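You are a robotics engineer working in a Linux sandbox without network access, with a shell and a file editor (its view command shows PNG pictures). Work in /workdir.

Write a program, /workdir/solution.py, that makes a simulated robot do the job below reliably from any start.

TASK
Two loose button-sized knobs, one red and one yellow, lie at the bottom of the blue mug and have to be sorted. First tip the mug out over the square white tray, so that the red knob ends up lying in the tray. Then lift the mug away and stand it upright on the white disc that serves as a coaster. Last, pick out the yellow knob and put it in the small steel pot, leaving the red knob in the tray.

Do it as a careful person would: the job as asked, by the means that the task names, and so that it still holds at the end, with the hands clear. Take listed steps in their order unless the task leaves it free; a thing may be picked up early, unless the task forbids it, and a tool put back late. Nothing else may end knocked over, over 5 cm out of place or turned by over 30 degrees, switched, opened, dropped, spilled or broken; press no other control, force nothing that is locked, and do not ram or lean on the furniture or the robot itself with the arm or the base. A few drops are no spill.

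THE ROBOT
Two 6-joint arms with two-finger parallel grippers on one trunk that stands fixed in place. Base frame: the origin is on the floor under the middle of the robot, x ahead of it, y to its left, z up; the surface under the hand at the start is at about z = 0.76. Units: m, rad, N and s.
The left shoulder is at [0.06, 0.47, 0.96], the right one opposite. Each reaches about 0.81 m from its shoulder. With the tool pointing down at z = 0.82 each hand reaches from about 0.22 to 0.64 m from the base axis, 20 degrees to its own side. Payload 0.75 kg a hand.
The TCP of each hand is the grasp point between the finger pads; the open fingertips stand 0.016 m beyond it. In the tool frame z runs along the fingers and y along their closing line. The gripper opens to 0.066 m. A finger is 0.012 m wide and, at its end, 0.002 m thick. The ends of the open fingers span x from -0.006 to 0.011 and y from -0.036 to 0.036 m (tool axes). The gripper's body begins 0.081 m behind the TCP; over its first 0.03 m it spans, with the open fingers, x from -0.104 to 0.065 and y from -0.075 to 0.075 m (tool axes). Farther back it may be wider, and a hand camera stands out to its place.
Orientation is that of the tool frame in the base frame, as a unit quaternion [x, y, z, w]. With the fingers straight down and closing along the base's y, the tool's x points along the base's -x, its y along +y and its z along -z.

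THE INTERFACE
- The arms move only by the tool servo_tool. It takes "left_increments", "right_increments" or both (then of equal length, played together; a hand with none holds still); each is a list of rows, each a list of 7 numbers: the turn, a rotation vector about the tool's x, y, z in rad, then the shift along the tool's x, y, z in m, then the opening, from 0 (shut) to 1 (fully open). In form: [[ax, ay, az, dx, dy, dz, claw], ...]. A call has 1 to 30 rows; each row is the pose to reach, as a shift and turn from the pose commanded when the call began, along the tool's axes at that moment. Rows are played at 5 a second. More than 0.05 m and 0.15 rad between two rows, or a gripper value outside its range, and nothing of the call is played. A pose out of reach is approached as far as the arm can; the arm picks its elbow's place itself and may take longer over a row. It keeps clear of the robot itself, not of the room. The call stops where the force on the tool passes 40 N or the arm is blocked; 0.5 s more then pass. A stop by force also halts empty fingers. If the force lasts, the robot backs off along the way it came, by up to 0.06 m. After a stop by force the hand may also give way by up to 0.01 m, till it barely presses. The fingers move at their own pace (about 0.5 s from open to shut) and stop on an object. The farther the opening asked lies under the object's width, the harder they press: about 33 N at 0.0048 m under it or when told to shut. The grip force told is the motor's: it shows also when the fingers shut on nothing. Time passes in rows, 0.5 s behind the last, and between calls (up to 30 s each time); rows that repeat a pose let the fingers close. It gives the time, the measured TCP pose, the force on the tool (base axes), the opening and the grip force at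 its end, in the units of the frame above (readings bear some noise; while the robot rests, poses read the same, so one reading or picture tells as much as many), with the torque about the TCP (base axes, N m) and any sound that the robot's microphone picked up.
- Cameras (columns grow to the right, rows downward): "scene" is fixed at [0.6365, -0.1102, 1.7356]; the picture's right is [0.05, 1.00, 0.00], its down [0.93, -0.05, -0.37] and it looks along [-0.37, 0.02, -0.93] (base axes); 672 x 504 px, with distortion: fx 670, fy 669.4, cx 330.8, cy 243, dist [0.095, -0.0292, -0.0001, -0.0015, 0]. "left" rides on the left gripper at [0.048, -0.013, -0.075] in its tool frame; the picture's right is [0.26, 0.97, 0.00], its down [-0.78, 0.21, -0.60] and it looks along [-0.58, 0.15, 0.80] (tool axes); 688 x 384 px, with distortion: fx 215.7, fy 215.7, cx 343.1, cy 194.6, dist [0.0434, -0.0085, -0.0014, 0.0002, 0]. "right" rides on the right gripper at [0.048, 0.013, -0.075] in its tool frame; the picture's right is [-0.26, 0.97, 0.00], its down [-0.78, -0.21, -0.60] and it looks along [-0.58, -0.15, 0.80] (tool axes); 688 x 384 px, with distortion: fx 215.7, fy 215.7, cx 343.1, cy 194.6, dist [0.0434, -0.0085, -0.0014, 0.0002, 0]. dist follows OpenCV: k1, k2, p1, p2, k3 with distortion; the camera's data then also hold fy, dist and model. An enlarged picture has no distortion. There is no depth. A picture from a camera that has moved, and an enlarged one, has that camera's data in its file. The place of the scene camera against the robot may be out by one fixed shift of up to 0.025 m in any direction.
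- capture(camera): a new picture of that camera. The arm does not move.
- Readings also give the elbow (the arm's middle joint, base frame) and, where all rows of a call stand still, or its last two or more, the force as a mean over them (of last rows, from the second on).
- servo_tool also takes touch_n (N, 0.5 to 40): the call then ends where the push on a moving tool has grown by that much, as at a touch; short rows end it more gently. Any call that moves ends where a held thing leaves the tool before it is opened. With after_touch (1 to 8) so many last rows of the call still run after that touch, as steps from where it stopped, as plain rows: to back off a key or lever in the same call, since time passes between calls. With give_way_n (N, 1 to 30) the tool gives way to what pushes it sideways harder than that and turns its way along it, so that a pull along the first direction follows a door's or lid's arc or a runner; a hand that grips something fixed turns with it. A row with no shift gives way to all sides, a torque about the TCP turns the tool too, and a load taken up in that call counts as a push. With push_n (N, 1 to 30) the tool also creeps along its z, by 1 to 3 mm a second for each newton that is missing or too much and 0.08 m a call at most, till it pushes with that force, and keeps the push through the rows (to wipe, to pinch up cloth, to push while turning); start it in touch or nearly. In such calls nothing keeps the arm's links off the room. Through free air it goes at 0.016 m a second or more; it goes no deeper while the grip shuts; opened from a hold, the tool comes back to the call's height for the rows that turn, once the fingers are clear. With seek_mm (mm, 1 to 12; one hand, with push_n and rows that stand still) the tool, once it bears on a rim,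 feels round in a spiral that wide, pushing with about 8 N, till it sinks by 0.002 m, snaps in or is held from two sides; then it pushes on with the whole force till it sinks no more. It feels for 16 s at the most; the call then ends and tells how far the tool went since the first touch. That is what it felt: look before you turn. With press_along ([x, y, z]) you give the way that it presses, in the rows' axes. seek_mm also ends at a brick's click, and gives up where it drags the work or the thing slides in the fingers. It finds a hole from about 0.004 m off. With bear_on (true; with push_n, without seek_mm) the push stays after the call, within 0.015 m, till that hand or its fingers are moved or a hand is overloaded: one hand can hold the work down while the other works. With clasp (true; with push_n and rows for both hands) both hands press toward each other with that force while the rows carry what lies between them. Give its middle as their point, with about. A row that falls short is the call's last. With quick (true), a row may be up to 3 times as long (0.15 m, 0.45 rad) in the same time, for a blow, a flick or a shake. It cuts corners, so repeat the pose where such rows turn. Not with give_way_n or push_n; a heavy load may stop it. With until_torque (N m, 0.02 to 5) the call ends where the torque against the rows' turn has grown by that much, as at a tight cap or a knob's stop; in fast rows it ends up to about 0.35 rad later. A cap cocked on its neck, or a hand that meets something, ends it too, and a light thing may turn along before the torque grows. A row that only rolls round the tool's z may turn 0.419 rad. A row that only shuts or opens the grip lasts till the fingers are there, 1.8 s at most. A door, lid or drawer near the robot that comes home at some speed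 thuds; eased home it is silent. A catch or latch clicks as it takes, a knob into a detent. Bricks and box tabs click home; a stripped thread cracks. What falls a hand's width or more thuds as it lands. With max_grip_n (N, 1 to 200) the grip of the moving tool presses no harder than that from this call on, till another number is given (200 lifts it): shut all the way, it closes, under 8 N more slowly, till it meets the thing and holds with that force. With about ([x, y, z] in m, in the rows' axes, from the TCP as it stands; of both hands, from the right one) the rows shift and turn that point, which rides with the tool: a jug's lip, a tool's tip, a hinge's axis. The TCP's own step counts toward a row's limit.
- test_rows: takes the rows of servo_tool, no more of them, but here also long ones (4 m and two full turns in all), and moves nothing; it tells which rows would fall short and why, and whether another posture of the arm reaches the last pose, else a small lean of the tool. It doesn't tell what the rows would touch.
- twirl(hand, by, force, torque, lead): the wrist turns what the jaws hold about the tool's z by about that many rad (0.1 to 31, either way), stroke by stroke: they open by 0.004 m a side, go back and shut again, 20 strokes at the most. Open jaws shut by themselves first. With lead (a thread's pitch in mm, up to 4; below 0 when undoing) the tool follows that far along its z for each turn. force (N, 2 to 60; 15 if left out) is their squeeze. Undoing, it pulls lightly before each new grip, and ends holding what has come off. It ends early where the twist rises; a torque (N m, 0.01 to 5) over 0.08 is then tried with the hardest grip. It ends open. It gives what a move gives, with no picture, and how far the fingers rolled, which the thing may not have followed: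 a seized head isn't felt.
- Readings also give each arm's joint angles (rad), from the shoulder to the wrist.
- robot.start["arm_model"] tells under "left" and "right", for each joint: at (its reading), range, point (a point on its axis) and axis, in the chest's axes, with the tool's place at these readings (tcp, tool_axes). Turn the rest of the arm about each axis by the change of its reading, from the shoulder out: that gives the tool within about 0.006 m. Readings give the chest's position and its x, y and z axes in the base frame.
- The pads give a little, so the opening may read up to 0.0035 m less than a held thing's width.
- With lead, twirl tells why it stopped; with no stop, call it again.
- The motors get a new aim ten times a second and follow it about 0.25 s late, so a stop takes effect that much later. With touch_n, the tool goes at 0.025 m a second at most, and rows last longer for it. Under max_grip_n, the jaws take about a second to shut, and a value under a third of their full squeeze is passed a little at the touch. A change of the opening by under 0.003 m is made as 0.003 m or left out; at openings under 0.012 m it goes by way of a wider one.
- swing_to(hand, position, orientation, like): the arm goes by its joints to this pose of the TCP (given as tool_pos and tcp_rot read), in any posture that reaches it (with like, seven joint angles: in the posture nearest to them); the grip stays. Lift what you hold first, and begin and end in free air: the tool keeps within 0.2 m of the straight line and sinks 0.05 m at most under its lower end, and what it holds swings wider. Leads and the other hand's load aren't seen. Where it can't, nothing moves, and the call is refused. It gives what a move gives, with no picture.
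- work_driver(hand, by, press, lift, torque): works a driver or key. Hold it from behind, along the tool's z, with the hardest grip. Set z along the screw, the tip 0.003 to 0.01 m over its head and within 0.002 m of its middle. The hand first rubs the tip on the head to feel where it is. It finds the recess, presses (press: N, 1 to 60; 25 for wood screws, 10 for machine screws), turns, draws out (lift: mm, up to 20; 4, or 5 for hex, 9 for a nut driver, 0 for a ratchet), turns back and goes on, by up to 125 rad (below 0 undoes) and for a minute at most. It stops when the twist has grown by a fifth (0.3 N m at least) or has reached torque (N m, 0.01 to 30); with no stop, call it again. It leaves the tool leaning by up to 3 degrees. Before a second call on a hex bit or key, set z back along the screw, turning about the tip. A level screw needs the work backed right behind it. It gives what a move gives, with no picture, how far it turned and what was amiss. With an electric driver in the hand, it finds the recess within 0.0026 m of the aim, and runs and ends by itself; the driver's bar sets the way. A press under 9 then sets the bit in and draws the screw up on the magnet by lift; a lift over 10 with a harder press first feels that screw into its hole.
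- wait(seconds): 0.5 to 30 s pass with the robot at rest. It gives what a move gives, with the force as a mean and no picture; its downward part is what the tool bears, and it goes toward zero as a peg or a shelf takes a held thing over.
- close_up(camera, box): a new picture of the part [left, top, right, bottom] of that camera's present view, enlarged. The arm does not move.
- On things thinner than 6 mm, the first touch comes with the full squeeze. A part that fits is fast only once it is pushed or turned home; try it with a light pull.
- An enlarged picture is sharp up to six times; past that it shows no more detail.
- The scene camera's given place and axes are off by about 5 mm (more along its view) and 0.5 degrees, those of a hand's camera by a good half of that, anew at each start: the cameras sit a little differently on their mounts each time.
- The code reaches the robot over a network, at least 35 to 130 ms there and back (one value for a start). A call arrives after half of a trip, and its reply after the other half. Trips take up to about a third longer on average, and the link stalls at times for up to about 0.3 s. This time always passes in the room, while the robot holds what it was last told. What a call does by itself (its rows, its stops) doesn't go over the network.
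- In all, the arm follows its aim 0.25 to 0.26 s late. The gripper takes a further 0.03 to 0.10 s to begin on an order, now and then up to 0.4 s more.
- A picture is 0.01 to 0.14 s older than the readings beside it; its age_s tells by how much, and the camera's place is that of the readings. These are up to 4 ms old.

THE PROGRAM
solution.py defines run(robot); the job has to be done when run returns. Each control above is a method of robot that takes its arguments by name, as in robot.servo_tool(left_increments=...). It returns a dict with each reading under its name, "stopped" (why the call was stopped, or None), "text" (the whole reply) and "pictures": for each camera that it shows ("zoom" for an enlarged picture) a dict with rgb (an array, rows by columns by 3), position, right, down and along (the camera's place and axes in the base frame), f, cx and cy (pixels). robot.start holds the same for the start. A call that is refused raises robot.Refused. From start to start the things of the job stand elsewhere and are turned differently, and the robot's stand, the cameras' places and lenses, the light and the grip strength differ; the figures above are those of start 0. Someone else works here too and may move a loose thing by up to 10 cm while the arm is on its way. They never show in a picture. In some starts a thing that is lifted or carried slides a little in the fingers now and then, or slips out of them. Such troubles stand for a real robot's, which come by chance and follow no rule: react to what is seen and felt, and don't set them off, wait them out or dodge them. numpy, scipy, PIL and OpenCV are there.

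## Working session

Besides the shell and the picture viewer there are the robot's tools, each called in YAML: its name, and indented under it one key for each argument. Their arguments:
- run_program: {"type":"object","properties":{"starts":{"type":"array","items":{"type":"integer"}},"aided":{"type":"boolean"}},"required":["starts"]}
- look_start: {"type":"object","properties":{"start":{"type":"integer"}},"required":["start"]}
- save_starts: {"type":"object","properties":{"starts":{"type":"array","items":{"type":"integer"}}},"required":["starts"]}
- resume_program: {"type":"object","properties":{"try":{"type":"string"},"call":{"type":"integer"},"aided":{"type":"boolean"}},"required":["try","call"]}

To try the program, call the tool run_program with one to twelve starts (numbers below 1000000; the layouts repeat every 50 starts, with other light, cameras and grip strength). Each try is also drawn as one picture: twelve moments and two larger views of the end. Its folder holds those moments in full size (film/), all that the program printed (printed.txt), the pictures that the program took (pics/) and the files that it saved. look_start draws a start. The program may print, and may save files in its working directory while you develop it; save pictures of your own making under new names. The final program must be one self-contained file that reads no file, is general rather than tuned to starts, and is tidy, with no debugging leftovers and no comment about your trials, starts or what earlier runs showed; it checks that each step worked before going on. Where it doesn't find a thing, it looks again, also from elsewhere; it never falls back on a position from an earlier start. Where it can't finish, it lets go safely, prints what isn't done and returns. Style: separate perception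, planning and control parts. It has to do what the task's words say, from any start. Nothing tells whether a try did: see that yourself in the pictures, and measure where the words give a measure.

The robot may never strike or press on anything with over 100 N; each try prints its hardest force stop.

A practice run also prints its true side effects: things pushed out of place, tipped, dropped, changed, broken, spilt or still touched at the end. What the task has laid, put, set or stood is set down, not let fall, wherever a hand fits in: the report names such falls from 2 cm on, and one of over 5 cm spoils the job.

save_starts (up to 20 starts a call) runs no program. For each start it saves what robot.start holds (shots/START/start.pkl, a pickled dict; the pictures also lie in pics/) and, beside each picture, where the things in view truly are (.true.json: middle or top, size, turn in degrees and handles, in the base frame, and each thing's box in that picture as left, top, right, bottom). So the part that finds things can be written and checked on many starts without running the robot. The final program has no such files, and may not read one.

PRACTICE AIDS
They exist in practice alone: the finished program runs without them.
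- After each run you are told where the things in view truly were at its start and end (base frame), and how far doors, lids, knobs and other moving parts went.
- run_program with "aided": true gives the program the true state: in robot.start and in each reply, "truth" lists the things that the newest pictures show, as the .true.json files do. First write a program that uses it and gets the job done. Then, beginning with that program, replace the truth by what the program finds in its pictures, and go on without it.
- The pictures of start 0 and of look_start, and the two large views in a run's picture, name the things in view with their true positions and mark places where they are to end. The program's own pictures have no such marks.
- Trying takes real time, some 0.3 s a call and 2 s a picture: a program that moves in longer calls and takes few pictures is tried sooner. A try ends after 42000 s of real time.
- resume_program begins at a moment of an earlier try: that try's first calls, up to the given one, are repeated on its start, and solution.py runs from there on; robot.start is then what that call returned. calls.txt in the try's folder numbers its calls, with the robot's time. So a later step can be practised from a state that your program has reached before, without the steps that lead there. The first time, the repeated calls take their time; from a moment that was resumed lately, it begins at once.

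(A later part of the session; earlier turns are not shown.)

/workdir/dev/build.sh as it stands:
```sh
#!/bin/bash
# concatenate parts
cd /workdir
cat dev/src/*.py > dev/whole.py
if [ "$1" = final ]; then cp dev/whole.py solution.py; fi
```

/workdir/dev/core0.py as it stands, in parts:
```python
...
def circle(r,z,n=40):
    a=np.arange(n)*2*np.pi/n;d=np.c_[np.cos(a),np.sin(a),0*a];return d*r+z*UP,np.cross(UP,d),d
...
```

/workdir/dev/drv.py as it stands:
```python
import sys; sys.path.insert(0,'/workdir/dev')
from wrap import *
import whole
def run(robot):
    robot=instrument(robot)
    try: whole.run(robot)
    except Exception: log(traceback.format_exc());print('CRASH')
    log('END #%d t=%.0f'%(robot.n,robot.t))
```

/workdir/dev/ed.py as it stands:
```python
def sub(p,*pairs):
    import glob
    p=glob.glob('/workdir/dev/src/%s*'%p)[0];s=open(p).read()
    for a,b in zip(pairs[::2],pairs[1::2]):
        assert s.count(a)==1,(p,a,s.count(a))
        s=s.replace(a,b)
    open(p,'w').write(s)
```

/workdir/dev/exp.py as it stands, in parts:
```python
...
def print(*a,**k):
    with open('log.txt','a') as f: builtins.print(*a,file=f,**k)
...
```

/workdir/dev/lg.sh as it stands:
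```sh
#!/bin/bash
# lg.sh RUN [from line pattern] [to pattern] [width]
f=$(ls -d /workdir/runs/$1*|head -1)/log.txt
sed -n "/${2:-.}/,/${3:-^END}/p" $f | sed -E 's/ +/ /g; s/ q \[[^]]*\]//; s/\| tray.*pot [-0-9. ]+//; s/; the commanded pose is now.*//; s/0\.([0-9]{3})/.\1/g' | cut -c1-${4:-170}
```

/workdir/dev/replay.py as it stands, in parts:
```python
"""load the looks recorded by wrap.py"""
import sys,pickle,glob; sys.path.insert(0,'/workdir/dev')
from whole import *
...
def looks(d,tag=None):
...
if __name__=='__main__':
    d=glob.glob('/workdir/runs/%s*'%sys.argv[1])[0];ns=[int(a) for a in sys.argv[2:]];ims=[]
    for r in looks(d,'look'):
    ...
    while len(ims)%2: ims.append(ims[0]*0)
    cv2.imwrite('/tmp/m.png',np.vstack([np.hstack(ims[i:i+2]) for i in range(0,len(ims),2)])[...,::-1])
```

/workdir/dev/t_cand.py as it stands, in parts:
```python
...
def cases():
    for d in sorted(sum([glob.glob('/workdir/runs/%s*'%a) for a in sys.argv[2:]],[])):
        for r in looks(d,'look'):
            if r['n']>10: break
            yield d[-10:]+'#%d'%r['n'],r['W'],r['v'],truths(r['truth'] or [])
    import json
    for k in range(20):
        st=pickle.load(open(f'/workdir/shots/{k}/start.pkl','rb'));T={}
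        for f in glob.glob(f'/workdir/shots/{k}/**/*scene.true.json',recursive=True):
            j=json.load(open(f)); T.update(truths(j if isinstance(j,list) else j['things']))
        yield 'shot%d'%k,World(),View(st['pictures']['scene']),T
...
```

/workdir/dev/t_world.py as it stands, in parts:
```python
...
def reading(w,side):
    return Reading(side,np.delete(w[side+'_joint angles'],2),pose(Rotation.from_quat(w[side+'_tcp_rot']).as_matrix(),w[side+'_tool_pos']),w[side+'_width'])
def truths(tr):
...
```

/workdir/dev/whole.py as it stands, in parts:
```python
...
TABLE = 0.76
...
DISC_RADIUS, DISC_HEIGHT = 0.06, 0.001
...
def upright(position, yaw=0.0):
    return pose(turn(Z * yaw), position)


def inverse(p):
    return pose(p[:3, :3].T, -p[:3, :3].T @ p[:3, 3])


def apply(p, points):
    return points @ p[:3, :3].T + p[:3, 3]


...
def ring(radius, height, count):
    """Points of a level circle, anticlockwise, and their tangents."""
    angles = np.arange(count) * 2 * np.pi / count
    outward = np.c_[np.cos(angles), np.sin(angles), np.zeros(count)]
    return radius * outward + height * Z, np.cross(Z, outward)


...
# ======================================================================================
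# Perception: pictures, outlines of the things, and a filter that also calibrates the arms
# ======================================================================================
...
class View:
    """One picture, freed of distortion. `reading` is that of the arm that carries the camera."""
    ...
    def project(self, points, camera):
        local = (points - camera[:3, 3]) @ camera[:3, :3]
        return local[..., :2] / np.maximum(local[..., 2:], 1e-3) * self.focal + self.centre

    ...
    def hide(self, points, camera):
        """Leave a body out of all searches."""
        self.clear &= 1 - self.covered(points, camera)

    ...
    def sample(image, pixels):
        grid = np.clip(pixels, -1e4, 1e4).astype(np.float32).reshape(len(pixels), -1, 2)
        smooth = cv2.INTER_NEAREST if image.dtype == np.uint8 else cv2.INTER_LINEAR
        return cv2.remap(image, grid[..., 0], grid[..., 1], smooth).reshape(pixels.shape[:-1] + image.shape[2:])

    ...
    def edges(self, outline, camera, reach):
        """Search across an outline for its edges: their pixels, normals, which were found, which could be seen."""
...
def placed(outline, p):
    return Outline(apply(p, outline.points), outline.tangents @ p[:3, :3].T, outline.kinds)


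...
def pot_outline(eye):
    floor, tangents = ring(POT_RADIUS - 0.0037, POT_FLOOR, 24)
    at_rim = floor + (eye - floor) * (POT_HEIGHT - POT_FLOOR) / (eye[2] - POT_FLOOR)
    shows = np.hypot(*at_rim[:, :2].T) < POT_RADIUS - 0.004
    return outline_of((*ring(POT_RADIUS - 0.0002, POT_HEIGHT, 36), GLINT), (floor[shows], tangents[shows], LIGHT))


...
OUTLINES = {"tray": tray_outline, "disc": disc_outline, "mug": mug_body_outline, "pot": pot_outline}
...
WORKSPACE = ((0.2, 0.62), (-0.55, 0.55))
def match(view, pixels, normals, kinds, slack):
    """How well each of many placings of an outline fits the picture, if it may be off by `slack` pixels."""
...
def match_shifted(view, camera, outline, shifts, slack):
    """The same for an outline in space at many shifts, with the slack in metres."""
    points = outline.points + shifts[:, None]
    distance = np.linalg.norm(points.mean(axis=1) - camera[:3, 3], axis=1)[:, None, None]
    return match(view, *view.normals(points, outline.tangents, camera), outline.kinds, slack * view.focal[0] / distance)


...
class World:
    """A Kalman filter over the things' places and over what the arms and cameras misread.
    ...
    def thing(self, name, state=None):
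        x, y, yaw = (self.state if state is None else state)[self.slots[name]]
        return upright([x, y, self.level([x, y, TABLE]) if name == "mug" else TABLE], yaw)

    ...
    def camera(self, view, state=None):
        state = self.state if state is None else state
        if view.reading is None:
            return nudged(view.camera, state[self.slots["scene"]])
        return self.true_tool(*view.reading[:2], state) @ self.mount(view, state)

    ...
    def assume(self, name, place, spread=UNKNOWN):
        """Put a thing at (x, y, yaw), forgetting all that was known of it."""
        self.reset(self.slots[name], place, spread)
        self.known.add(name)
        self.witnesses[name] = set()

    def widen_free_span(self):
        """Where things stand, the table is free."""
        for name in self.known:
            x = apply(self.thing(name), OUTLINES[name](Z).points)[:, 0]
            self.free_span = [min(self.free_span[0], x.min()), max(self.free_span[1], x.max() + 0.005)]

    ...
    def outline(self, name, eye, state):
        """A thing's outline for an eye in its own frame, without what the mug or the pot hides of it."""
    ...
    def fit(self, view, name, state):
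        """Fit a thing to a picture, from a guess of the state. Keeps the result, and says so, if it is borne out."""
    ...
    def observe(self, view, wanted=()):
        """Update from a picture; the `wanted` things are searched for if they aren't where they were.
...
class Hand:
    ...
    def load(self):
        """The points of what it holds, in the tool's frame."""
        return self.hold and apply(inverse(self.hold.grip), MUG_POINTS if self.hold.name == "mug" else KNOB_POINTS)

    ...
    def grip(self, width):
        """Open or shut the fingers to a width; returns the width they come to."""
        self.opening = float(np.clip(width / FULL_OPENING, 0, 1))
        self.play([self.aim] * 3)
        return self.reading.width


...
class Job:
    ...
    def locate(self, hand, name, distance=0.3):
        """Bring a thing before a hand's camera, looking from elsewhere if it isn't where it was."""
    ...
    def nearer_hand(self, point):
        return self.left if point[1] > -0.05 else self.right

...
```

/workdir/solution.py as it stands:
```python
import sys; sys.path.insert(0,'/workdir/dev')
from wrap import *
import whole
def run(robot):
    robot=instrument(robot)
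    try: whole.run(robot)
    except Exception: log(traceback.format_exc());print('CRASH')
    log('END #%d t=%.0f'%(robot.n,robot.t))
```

```bash
cd /workdir && python - <<'E'
import sys; sys.path.insert(0,'dev')
from ed import sub
sub('b_','''            score = (np.abs(inner - outer) / 0.12).clip(0, 1)
''','''            # An edge of either sense counts, but clutter, which changes along the outline too, does not.
            beside = [view.sample(view.channels[kind], at + s * step[..., ::-1] * [1, -1]) for s in (-1, 1)]
            score = ((np.abs(inner - outer) - np.abs(beside[0] - beside[1])) / 0.08).clip(-1, 1)
''',
'WORKSPACE = ((0.2, 0.62), (-0.55, 0.55))','WORKSPACE = ((0.2, 0.56), (-0.55, 0.55))',
'''        area = self.place(name)[:2, None] + [-0.14, 0.14] if sure else WORKSPACE
        for place in candidates(view, self.camera(view), name, area):
''','''        area = self.place(name)[:2, None] + [-0.14, 0.14] if sure else WORKSPACE
        if name == "pot" and "disc" in self.known:
            # The disc's edge would pass for the pot's rim.
            view = copy.deepcopy(view)
            view.hide(apply(self.thing("disc"), ring(DISC_RADIUS + 0.005, 0, 24)[0]), self.camera(view))
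        for place in candidates(view, self.camera(view), name, area):
''',
'def candidates(view, camera, name, area, count=4):','def candidates(view, camera, name, area, count=5):')
E
dev/build.sh; time python dev/t_cand.py pot 017 020
```

```text
017_start0#5 left FALSE vis 1.00 [0.57 0.18]
017_start0#9 left FALSE vis 1.00 [0.57 0.18]
017_start2#7 right FALSE vis 0.17 [0.5  0.32]
020_start9#4 right missed vis 1.00 
shot8 scene missed vis 1.00 
shot10 scene missed vis 1.00 
shot14 scene missed vis 1.00 
shot15 scene missed vis 1.00 
Counter({'good': 83, 'hidden': 13, 'missed': 5, 'FALSE': 3})
real	2m20.630s
user	2m35.295s
sys	0m1.718s
```

```bash
cd /workdir && cat > /tmp/t_pot.py <<'E'
import sys,json; sys.path.insert(0,'/workdir/dev')
from replay import *
import whole
ims=[]
def cases():
    for d,ns in(('017_start0',(5,9)),('017_start2',(7,)),('020_start9',(4,))):
        for r in looks('/workdir/runs/'+d,'look'):
            if r['n'] in ns: yield r['W'],r['v'],truths(r['truth'])
    for k in (8,10,14,15):
        st=pickle.load(open(f'/workdir/shots/{k}/start.pkl','rb'));T={}
        for f in glob.glob(f'/workdir/shots/{k}/**/*scene.true.json',recursive=True):
            j=json.load(open(f)); T.update(truths(j if isinstance(j,list) else j['things']))
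        yield World(),View(st['pictures']['scene']),T
for W,v,T in cases():
    W.known.discard('pot');W.observe(v,[n for n in OUTLINES if n!='pot' and n not in W.known])
    cam=W.camera(v);print(T.get('pot'))
    off=W.place('tray')[:2]-T['tray'][:2]
    v.hide(apply(W.thing("disc"), ring(DISC_RADIUS + 0.005, 0, 24)[0]), cam)
    c=candidates(v,cam,'pot',WORKSPACE,8)
    def sc(p):
        pl=upright([*p[:2],TABLE]);o=placed(pot_outline(apply(inverse(pl),cam[:3,3])),pl);return match_shifted(v,cam,o,np.zeros((1,3)),.003)[0]/len(o.points)
    print([(*p[:2].round(3).tolist(),round(sc(p),2)) for p in c])
    tr=copy.deepcopy(W);tr.assume('pot',[*(T['pot'][:2]+off),0]);ok=tr.fit(v,'pot',tr.state);print(' true fit',ok,tr.place('pot'),sc(tr.place('pot')))
    o=placed(tr.outline('pot',apply(inverse(tr.thing('pot')),cam[:3,3]),tr.state),tr.thing('pot'))
    px,n,found,vis=v.edges(o,cam,5);print(' found',found.sum(),'vis',vis.sum(),len(found))
    p0=v.project(o.points,cam);c0=p0.mean(0).astype(int);S=3;R=60
    x0,y0=np.clip(c0[0]-R,0,v.size[0]-2*R),np.clip(c0[1]-R,0,v.size[1]-2*R)
    im=cv2.resize(v.rgb[y0:y0+2*R,x0:x0+2*R].astype(np.uint8),None,fx=S,fy=S,interpolation=cv2.INTER_CUBIC)
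    for a,b,f in zip(p0,px,found):
        cv2.circle(im,tuple(((a-[x0,y0]+.5)*S).astype(int)),1,(255,0,0),-1)
        if f: cv2.circle(im,tuple(((b-[x0,y0]+.5)*S).astype(int)),1,(0,255,0),-1)
    ims.append(im)
cv2.imwrite('/tmp/m.png',np.vstack([np.hstack(ims[:4]),np.hstack(ims[4:])])[...,::-1])
E
python /tmp/t_pot.py | sed 's/np.float64//g'
```

```text
[ 0.357   0.151  -1.7628]
[(0.566, 0.155, (0.68)), (0.563, 0.188, (0.66)), (0.35, 0.143, (0.67)), (0.563, 0.299, (0.6)), (0.53, 0.125, (0.57)), (0.317, 0.182, (0.58)), (0.44, -0.379, (0.47)), (0.581, 0.107, (0.47))]
 true fit True [0.3542 0.1409 0.76  ] 0.6341678738594055
 found 34 vis 34 45
[ 0.357   0.151  -1.7628]
[(0.569, 0.149, (0.74)), (0.566, 0.182, (0.7)), (0.356, 0.14, (0.69)), (0.446, -0.163, (0.53)), (0.539, 0.287, (0.52)), (0.383, -0.181, (0.47)), (0.578, 0.101, (0.43)), (0.593, 0.269, (0.42))]
 true fit True [0.355 0.142 0.76 ] 0.6687660945698302
 found 37 vis 37 47
[0.331  0.274  2.9322]
[(0.32, -0.31, (0.45)), (0.491, 0.311, (0.41)), (0.506, 0.227, (0.38)), (0.404, -0.253, (0.37)), (0.518, 0.161, (0.37)), (0.395, -0.166, (0.35)), (0.53, -0.268, (0.35)), (0.53, -0.319, (0.34))]
 true fit False [0.3324 0.271  0.76  ] 0.1307759251859453
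 found 6 vis 6 36
[ 0.306   0.251  -2.7227]
[(0.47, -0.211, (0.63)), (0.317, 0.347, (0.62)), (0.281, 0.236, (0.56)), (0.257, 0.14, (0.47)), (0.485, -0.55, (0.51)), (0.419, -0.241, (0.45)), (0.485, -0.295, (0.45)), (0.485, -0.427, (0.41))]
 true fit False [0.2998 0.2889 0.76  ] 0.11771295209311777
 found 26 vis 36 36
[ 0.293   0.218  -1.7104]
[(0.56, 0.224, (0.54)), (0.563, 0.155, (0.47)), (0.485, -0.292, (0.43)), (0.479, -0.193, (0.42)), (0.392, 0.029, (0.41)), (0.32, -0.16, (0.38)), (0.569, 0.008, (0.4)), (0.317, 0.107, (0.39))]
 true fit False [0.3101 0.2082 0.76  ] 0.3214413982755302
 found 29 vis 46 46
[0.289  0.312  1.2566]
[(0.287, 0.335, (0.54)), (0.539, 0.2, (0.54)), (0.536, 0.23, (0.49)), (0.533, 0.476, (0.45)), (0.41, 0.215, (0.41)), (0.452, -0.391, (0.39)), (0.545, 0.29, (0.39)), (0.38, -0.331, (0.36))]
 true fit False [0.2832 0.3313 0.76  ] 0.4999235943356093
 found 31 vis 47 47
[ 0.31    0.201  -1.7104]
[(0.293, 0.191, (0.55)), (0.212, -0.022, (0.45)), (0.374, -0.208, (0.38)), (0.224, 0.065, (0.39)), (0.323, 0.179, (0.35)), (0.224, -0.421, (0.35)), (0.311, -0.361, (0.36)), (0.248, 0.176, (0.34))]
 true fit False [0.2955 0.1921 0.76  ] 0.4292091755972554
 found 45 vis 48 48
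[0.306 0.27  1.85 ]
[(0.296, 0.281, (0.56)), (0.536, 0.185, (0.53)), (0.362, -0.313, (0.5)), (0.227, -0.457, (0.43)), (0.536, 0.098, (0.41)), (0.533, 0.152, (0.41)), (0.611, 0.275, (0.36)), (0.281, -0.259, (0.35))]
 true fit False [0.2896 0.2793 0.76  ] 0.4331965347942473
 found 34 vis 44 44
```

View /tmp/m.png

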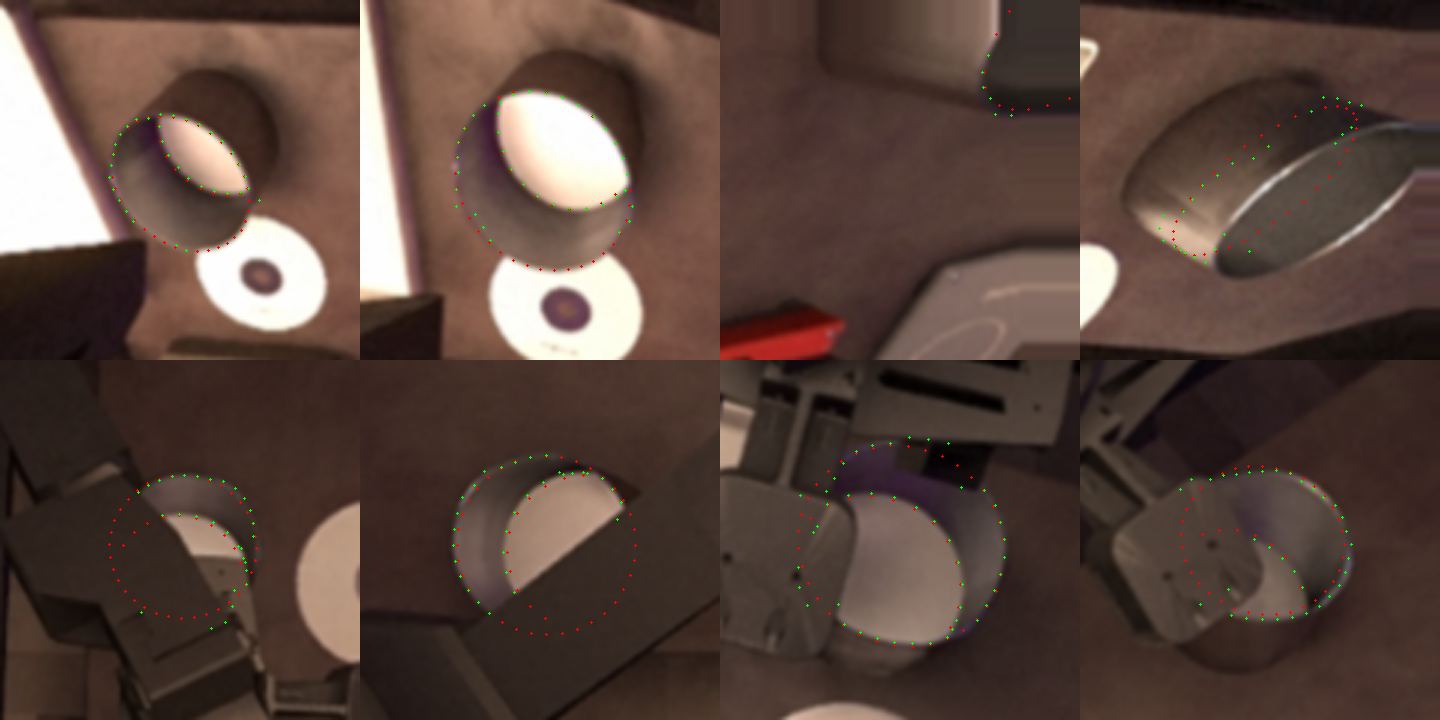

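```bash
cd /workdir && python - <<'E'
import sys; sys.path.insert(0,'dev')
from ed import sub
sub('b_','WORKSPACE = ((0.2, 0.56), (-0.55, 0.55))','WORKSPACE = ((0.18, 0.54), (-0.54, 0.54))',
'''    for x, y in itertools.product(*(np.arange(low + cell / 2, high + cell / 2, cell) for low, high in area)):
''','''    for x, y in itertools.product(*(np.linspace(low + cell / 2, high - cell / 2, int(np.ceil((high - low) / cell))) for low, high in area)):
''')
sub('e_','''        self.world.widen_free_span()

    def unconfirmed''','''        for name in self.unconfirmed():
            self.locate(self.nearer_hand(self.world.place(name)), name)
        self.world.widen_free_span()

    def unconfirmed''')
E
dev/build.sh; for d in runs/020*; do echo -n "${d##*_}: "; grep -E '^   held|^> (tip_mug|rest_mug|take_mug)' $d/log.txt | sed -E 's/ +held #[0-9]+ (depth )?//; s/\|.*//; s/^> (take_mug).* (left|right)/|| \2/; s/^> (tip_mug|rest_mug).*/<\1>/; s/turn \[ *[-0-9.]+ +[-0-9.]+ +([-0-9.]+) *\]/(\1)/' | tr '\n' ' '; echo; done
```

```text
start2: <tip_mug> || right 18.9 (-2.5)   19.6 (-0.)   || left 19.7 (-3.9)   <rest_mug> 18.7 (-0.1)   19.6 (-1.3)   
start3: <tip_mug> || right 20.6 (3.7)   20.2 (0.7)   || left 21.0 (-3.5)   <rest_mug> 20.9 (0.2)   19.8 (0.5)   
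start4: <tip_mug> || right 18.8 (-7.6)   12.7 (1.3)   || left 17.5 (4.5)   <tip_mug> None   <rest_mug> -0.2 (0.3)   -0.1 (-1.)   
start5: <tip_mug> || right 21.4 (-8.5)   19.9 (0.1)   || left 17.6 (5.2)   <rest_mug> 17.4 (-0.8)   16.1 (-0.6)   
start6: <tip_mug> || right 18.7 (-0.2)   18.0 (0.3)   || left 23.0 (-6.2)   <rest_mug> 22.1 (1.8)   22.0 (-2.)   
start7: <tip_mug> || right 20.6 (-5.7)   20.1 (-0.7)   || left 23.4 (4.2)   <rest_mug> 23.9 (-1.6)   22.7 (0.2)   
start8: <tip_mug> || right 18.8 (-4.5)   18.8 (-0.8)   || left 20.2 (-2.6)   <rest_mug> 20.6 (0.2)   20.6 (-0.5)   
start9: <tip_mug> || right 23.6 (-8.)   23.8 (-0.3)   || left 20.5 (7.6)   <rest_mug> 20.1 (0.5)   20.6 (-0.1)   
```

```bash
cd /workdir && dev/lg.sh 020_start2 '^> sort_knobs' ^END 200 | grep -v '^ look'
```

```text
> sort_knobs #78 t=146.4
> count_knobs #78 t=146.4
 l follow #79 at [0.23 0.32 1.17] err [-3.3 2.6 -3.1] 0.5° w 66.0 F 13
> confirm #79 t=151.1 tray
 knobs #82 right -> [.383 .007 .772] t180 y-162 | knob .382 .011 .773 t97 y18 | knob .404 .015 .773 t97 y73
 knobs #84 left -> [.385 .008 .772] t96 y8 | knob .382 .011 .773 t97 y18 | knob .404 .015 .773 t97 y73
 knobs #86 scene -> [.385 .008 .772] t96 y-26 [.408 .012 .772] t96 y20 | knob .382 .011 .773 t97 y18 | knob .404 .015 .773 t97 y73
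> pot_knob #86 t=151.1
> shift_knob #86 t=151.1
> drag_knob #86 t=151.1 left
> hover #86 t=151.1 left
 l follow #87 at [.395 .012 .844] err [-1. 1. 2.6] 0.3° w 66.0 F 22
 l settle x1 #88 at [.395 .012 .844] err [-0.9 -0.2 0.3] 0.3° w 66.0 F 25
 knobs #90 left -> [.407 .012 .772] t96 y32 [.383 .008 .772] t96 y-27 | knob .382 .011 .773 t97 y18 | knob .404 .015 .773 t97 y73
 l follow #91 at [.404 .012 .812] err [-2.6 -0.8 -0.5] 0.3° w 0.0 F 7
 l settle x5 #96 at [.404 .012 .812] err [1.1 1.5 0.3] 0.5° w 0.0 F 5
 l follow #97 at [ .415 -.016 0.84 ] err [ 0.6 -0.6 0.8] 0.2° w 0.0 F 10
> count_knobs #97 t=174.8
 l follow #98 at [0.23 0.32 1.17] err [-1.9 1. -2.6] 0.4° w 66.0 F 8
> confirm #98 t=181.0 tray
 knobs #101 right -> [.383 .009 .772] t96 y-196 | knob .382 .011 .773 t97 y19 | knob .406 .015 .773 t97 y74
 knobs #103 left -> [.384 .007 .772] t96 y-16 | knob .382 .011 .773 t97 y19 | knob .406 .015 .773 t97 y74
 knobs #105 scene -> [.385 .008 .772] t96 y-25 [0.41 .012 .772] t96 y22 | knob .382 .011 .773 t97 y19 | knob .406 .015 .773 t97 y74
> pot_knob #105 t=181.0
> shift_knob #105 t=181.0
> drag_knob #105 t=181.0 left
> hover #105 t=181.0 left
 l follow #106 at [.396 .012 .844] err [0.2 1.8 0.4] 0.2° w 66.0 F 22
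 knobs #108 left -> [.407 .013 .772] t96 y55 [.383 .009 .772] t96 y-26 | knob .382 .011 .773 t97 y19 | knob .406 .015 .773 t97 y74
 l follow #109 at [.404 .013 .812] err [ 0.2 -1.5 3. ] 0.4° w 0.0 F 11
 l settle x1 #110 at [.404 .013 .812] err [ 0.3 0.6 -0.1] 0.1° w 0.0 F 6
 l follow #111 at [ .415 -.015 0.84 ] err [ 0.4 0.9 -2.6] 0.3° w 0.0 F 9
> count_knobs #111 t=199.7
 l follow #112 at [0.23 0.32 1.17] err [-0.8 0.9 -5.5] 0.5° w 65.6 F 8
> confirm #112 t=205.9 tray
 knobs #115 right -> [.383 .009 .772] t96 y-212 | knob .382 .011 .773 t97 y18 | knob .413 .001 .773 t97 y98
 knobs #117 left -> [.385 .007 .772] t96 y-12 | knob .382 .011 .773 t97 y18 | knob .413 .001 .773 t97 y98
 knobs #119 scene -> [ .416 -.001 .772] t96 y17 [.385 .008 .772] t96 y-25 | knob .382 .011 .773 t97 y18 | knob .413 .001 .773 t97 y98
> pot_knob #119 t=205.9
> take_knob #119 t=205.9 left
> hover #119 t=205.9 left
 l follow #120 at [ .418 -.004 .827] err [ 0.9 0.7 -1.2] 0.4° w 31.6 F 34
 knobs #122 left -> [ .417 -.001 .772] t96 y30 [.386 .009 .772] t96 y-12 | knob .382 .011 .773 t97 y18 | knob .413 .001 .773 t97 y98
 l follow #123 at [ .418 -.004 .827] err [-1.2 0.7 -2.1] 0.5° w 28.6 F 10
 l settle x1 #124 at [ .418 -.004 .827] err [-0.5 -0.2 1.8] 0.3° w 28.6 F 7
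 knobs #126 left -> [ .416 -.001 .772] t96 y21 [.385 .009 .772] t96 y-8 | knob .382 .011 .773 t97 y18 | knob .413 .001 .773 t97 y98
 l follow #127 at [ .417 -.004 .812] err [ 2.5 -1. 8. ] 0.6° w 28.6 F 28
 l settle x1 #128 at [ .417 -.004 .812] err [ 1.3 0.5 -0.1] 0.3° w 28.6 F 32
 l follow #129 at [ .417 -.004 .782] err [-0.1 2.4 -3.9] 0.3° w 28.6 F 13
 l settle x2 #131 at [ .417 -.004 .782] err [ 0.9 -2.9 4.6] 0.4° w 28.6 F 10
 grip .000 -> .0150
 l follow #133 at [ .417 -.004 .817] err [ 0. -2.4 1.2] 0.6° w 15.0 F 12
> confirm #134 t=229.7 pot
 l follow #136 at [.335 .271 .884] err [-0.6 0.4 -1.1] 0.4° w 15.0 F 16
> release_knob #137 t=235.1 left
 l follow #138 at [.335 .271 .879] err [-1.6 -0.1 -0.2] 0.5° w 15.0 F 7
 l follow #139 at [.335 .271 .804] err [-0.3 0.2 -0.3] 0.6° w 15.0 F 6
 grip .023 -> .0228
 l follow #141 at [.335 .271 .879] err [-1. 0.2 -3.2] 0.5° w 22.8 F 10
> count_knobs #141 t=242.1
 l follow #142 at [0.23 0.32 1.17] err [ 0.6 0.8 -3.5] 0.3° w 65.6 F 8
> confirm #142 t=246.3 tray
 knobs #145 right -> [.383 .009 .772] t96 y-195 
 knobs #147 left -> [.384 .008 .772] t96 y-13 
 knobs #149 scene -> [.385 .008 .772] t96 y-25 
> holds_knob #149 t=246.3 pot
> locate #149 t=246.3 left pot
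 l follow #150 at [.353 .258 1.018] err [-1.6 0.2 -1.2] 0.6° w 65.6 F 14
 l follow #152 at [.355 .257 .918] err [-0.3 0.7 -0.2] 0.5° w 65.6 F 6
 knobs #154 left -> [.315 .275 .776] t180 y0 
 l follow #155 at [0.23 0.32 1.17] err [ 0.4 1.1 -2. ] 0.4° w 65.6 F 9
END #155 t=258
```

```bash
cd /workdir && cat > dev/moves.py <<'E'
"""when the things truly moved"""
import sys,pickle,glob,re; import numpy as np
for d in sorted(glob.glob('/workdir/runs/%s*'%sys.argv[1]),key=lambda s:int(s.split('start')[-1])):
    last={};out=[];log=open(d+'/log.txt').read().split('\n')
    steps=[(int(m.group(2)),m.group(1)) for l in log for m in [re.match(r'> (\w+) #(\d+)',l)] if m]
    with open(d+'/looks.pkl','rb') as f:
        while True:
            try: r=pickle.load(f)
            except EOFError: break
            for t in r['truth'] or []:
                n={'badge tub':'tray','blank disc':'disc','cleaning pot':'pot'}.get(t['name'])
                if n and 'centre' in t:
                    c=np.r_[t['centre'],np.radians(t['yaw'])*.1]
                    if n in last and np.abs(c-last[n][1]).max()>0.0016:
                        out.append('%s %s #%d-%d (%s)'%(n,((c-last[n][1])*1e3).round().astype(int).tolist(),last[n][0],r['n'],','.join(s for k,s in steps if last[n][0]<=k<r['n'] and s not in('confirm','check_hold','locate'))))
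                    last[n]=(r['n'],c)
    print(d.split('_')[-1],'; '.join(out))
E
python dev/moves.py 020
```

```text
start2 
start3 disc [2, -2, 0, -2] #69-78 (leave_mug); tray [-6, -2, 0, -2] #92-99 (); pot [-1, -2, 0, 0] #103-110 (release_knob,count_knobs)
start4 pot [-13, 20, 0, 0] #64-69 (recover,tip_mug,hold_mug); disc [4, 1, 0, -2] #71-74 (); pot [40, 77, 0, 40] #71-74 (); pot [0, 8, 0, 0] #74-85 (rest_mug,hold_mug); pot [2, 30, 0, 21] #87-89 (); pot [-5, 3, 0, -2] #124-131 (release_knob,count_knobs)
start5 tray [-2, -5, 0, 0] #100-112 (); pot [1, -2, 0, 0] #119-127 (release_knob,count_knobs)
start6 
start7 pot [-2, -2, 0, 2] #115-123 (release_knob,count_knobs)
start8 tray [-2, 5, 0, -2] #93-100 ()
start9 disc [2, -1, 0, 0] #76-85 (leave_mug)
```

```bash
cd /workdir && for s in 3 5 8; do dev/lg.sh 020_start$s '^> pot_knob' '^> count_knobs' 170 | grep -v '^ look' | head -24; echo; done
```

```text
> pot_knob #88 t=137.6
> take_knob #88 t=137.6 left
> hover #88 t=137.6 left
 l follow #89 at [ .362 -.085 .823] err [-2.5 1.2 2.2] 0.5° w 37.1 F 23
 l settle x1 #90 at [ .362 -.085 .823] err [-1.3 -1. 0.4] 0.4° w 37.1 F 14
 knobs #92 left -> [ .373 -.106 .772] t96 y130 | knob .304 .052 .773 t97 y63 | knob .370 -.104 .773 t97 y-137
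 l follow #93 at [ .364 -0.09 0.81 ] err [ 0.5 -0.2 0.9] 0.5° w 37.1 F 26
 l follow #94 at [ 0.37 -.102 .783] err [ 0.7 -1.4 1.4] 0.4° w 37.1 F 14
 l settle x2 #96 at [ 0.37 -.102 .783] err [ 1.9 -0.7 1.5] 0.4° w 36.9 F 25
 grip .000 -> .0172
 l follow #98 at [ .362 -.088 .814] err [ 0.3 2.4 -1.8] 0.3° w 17.2 F 30
> confirm #99 t=155.3 pot
 l follow #101 at [.279 .145 .884] err [-4.2 2.5 -5.5] 1.1° w 17.0 F 10
 l settle x1 #102 at [.279 .145 .884] err [-0.3 0.1 1.8] 0.3° w 17.0 F 10
> release_knob #103 t=160.5 left
 l follow #104 at [0.28 .145 .879] err [0.2 1.1 4.6] 0.6° w 17.0 F 16
 l settle x1 #105 at [0.28 .145 .879] err [-0.3 0.7 1.2] 0.1° w 17.0 F 15
 l follow #106 at [0.28 .145 .804] err [ 0.7 -0.9 0.6] 0.4° w 17.0 F 8
 grip .025 -> .0246
 l follow #108 at [0.28 .145 .879] err [ 0.2 -0.7 -1.7] 0.3° w 25.0 F 10
> count_knobs #108 t=168.5

> pot_knob #92 t=137.1
> take_knob #92 t=137.1 left
> hover #92 t=137.1 left
 l follow #94 at [ .399 -.093 .818] err [ 2.8 2.3 -0.5] 0.4° w 33.8 F 22
 l settle x1 #95 at [ .399 -.093 .818] err [ 0.9 -0.3 0.3] 0.1° w 33.8 F 24
 knobs #97 left -> [ .434 -.112 .772] t96 y0 | knob .324 -.011 .773 t97 y-105 | knob .435 -.109 .772 t180 y-22
 l follow #98 at [ .404 -.095 .818] err [-1.6 -1. 0. ] 0.3° w 36.9 F 26
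 knobs #100 left -> [ .434 -.111 .772] t96 y0 | knob .324 -.011 .773 t97 y-105 | knob .435 -.109 .772 t180 y-22
 l follow #101 at [ .412 -.099 .806] err [-2.3 -0.4 -0.8] 0.3° w 36.9 F 25
 l settle x5 #106 at [ .412 -.099 .806] err [-0.5 0.6 -3.5] 0.3° w 36.9 F 2
 l follow #107 at [ .428 -.108 .782] err [-2. -0.3 2.3] 0.4° w 36.9 F 26
 l settle x2 #109 at [ .428 -.108 .782] err [-0.1 -2.2 1.5] 0.7° w 36.9 F 25
 grip .000 -> .0175
 l follow #111 at [ .409 -.097 0.81 ] err [2.3 0.9 2.9] 0.5° w 17.5 F 30
> confirm #112 t=161.8 pot
 l follow #115 at [.267 .185 .884] err [-0.1 2.7 -5.6] 0.7° w 17.5 F 7
 l settle x1 #116 at [.267 .185 .884] err [1.6 0.5 3. ] 0.5° w 17.5 F 9
> release_knob #119 t=168.1 left
 l follow #120 at [.267 .184 .879] err [ 0.6 -0.3 3.1] 0.7° w 17.5 F 7
 l settle x1 #121 at [.267 .184 .879] err [ 0.3 -0. 1.1] 0.3° w 17.5 F 14
 l follow #122 at [.267 .184 .804] err [-0.3 0.2 2.4] 0.4° w 17.5 F 7
 l settle x1 #123 at [.267 .184 .804] err [ 0.3 -1.6 0.7] 0.3° w 17.5 F 10
 grip .026 -> .0243
 l follow #125 at [.267 .184 .879] err [-0.7 0.3 -0.4] 0.4° w 25.5 F 11

> pot_knob #87 t=143.5
> take_knob #87 t=143.5 left
> hover #87 t=143.5 left
 l follow #88 at [ .263 -.047 .827] err [-1.1 2. 0.7] 0.4° w 35.9 F 26
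 l settle x3 #91 at [ .263 -.047 .827] err [-0.9 -0.1 1.7] 0.2° w 35.9 F 29
 knobs #93 left -> [ 0.25 -.049 .772] t96 y19 | knob .343 -.025 .773 t97 y-161 | knob .245 -.051 .773 t97 y33
 l follow #94 at [ .259 -.047 .812] err [1. 0.5 1.5] 0.2° w 35.9 F 5
 l settle x1 #95 at [ .259 -.047 .812] err [ 0.5 0.8 -0.3] 0.3° w 35.9 F 10
 l follow #96 at [ .252 -.049 .783] err [ 1.3 -0.3 1.5] 0.2° w 35.9 F 9
 l settle x1 #97 at [ .252 -.049 .783] err [ 0.7 -0.1 -0.2] 0.2° w 35.9 F 9
 grip .000 -> .0155
 l follow #99 at [ 0.26 -.047 .817] err [-1.6 0.1 -2.1] 0.4° w 15.5 F 11
> confirm #100 t=164.9 pot
 l follow #102 at [.298 .219 .884] err [-3.3 0.6 -6.2] 0.9° w 15.5 F 10
 l settle x1 #103 at [.298 .219 .884] err [-1.1 -0.2 0.7] 0.1° w 15.5 F 11
> release_knob #106 t=170.2 left
 l follow #107 at [.298 .218 .879] err [-0.3 0.5 2.8] 0.7° w 15.5 F 7
 l settle x1 #108 at [.298 .218 .879] err [-0.6 0.8 1.1] 0.2° w 15.5 F 14
 l follow #109 at [.298 .218 .804] err [ 0.7 -1.4 2.7] 0.4° w 15.3 F 8
 l settle x1 #110 at [.298 .218 .804] err [-0.4 -0.3 -0.2] 0.3° w 15.3 F 7
 grip .023 -> .0229
 l follow #112 at [.298 .218 .879] err [ 0.1 -0.2 -1. ] 0.3° w 23.3 F 10
> count_knobs #112 t=179.7
```

```bash
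cd /workdir && python - <<'E'
import sys; sys.path.insert(0,'dev')
from ed import sub
sub('e_','hand.grip(hand.reading.width + 0.008)','hand.grip(hand.reading.width + 0.006)')
E
dev/build.sh; cp dev/drv.py solution.py
```

```text
(no output)
```

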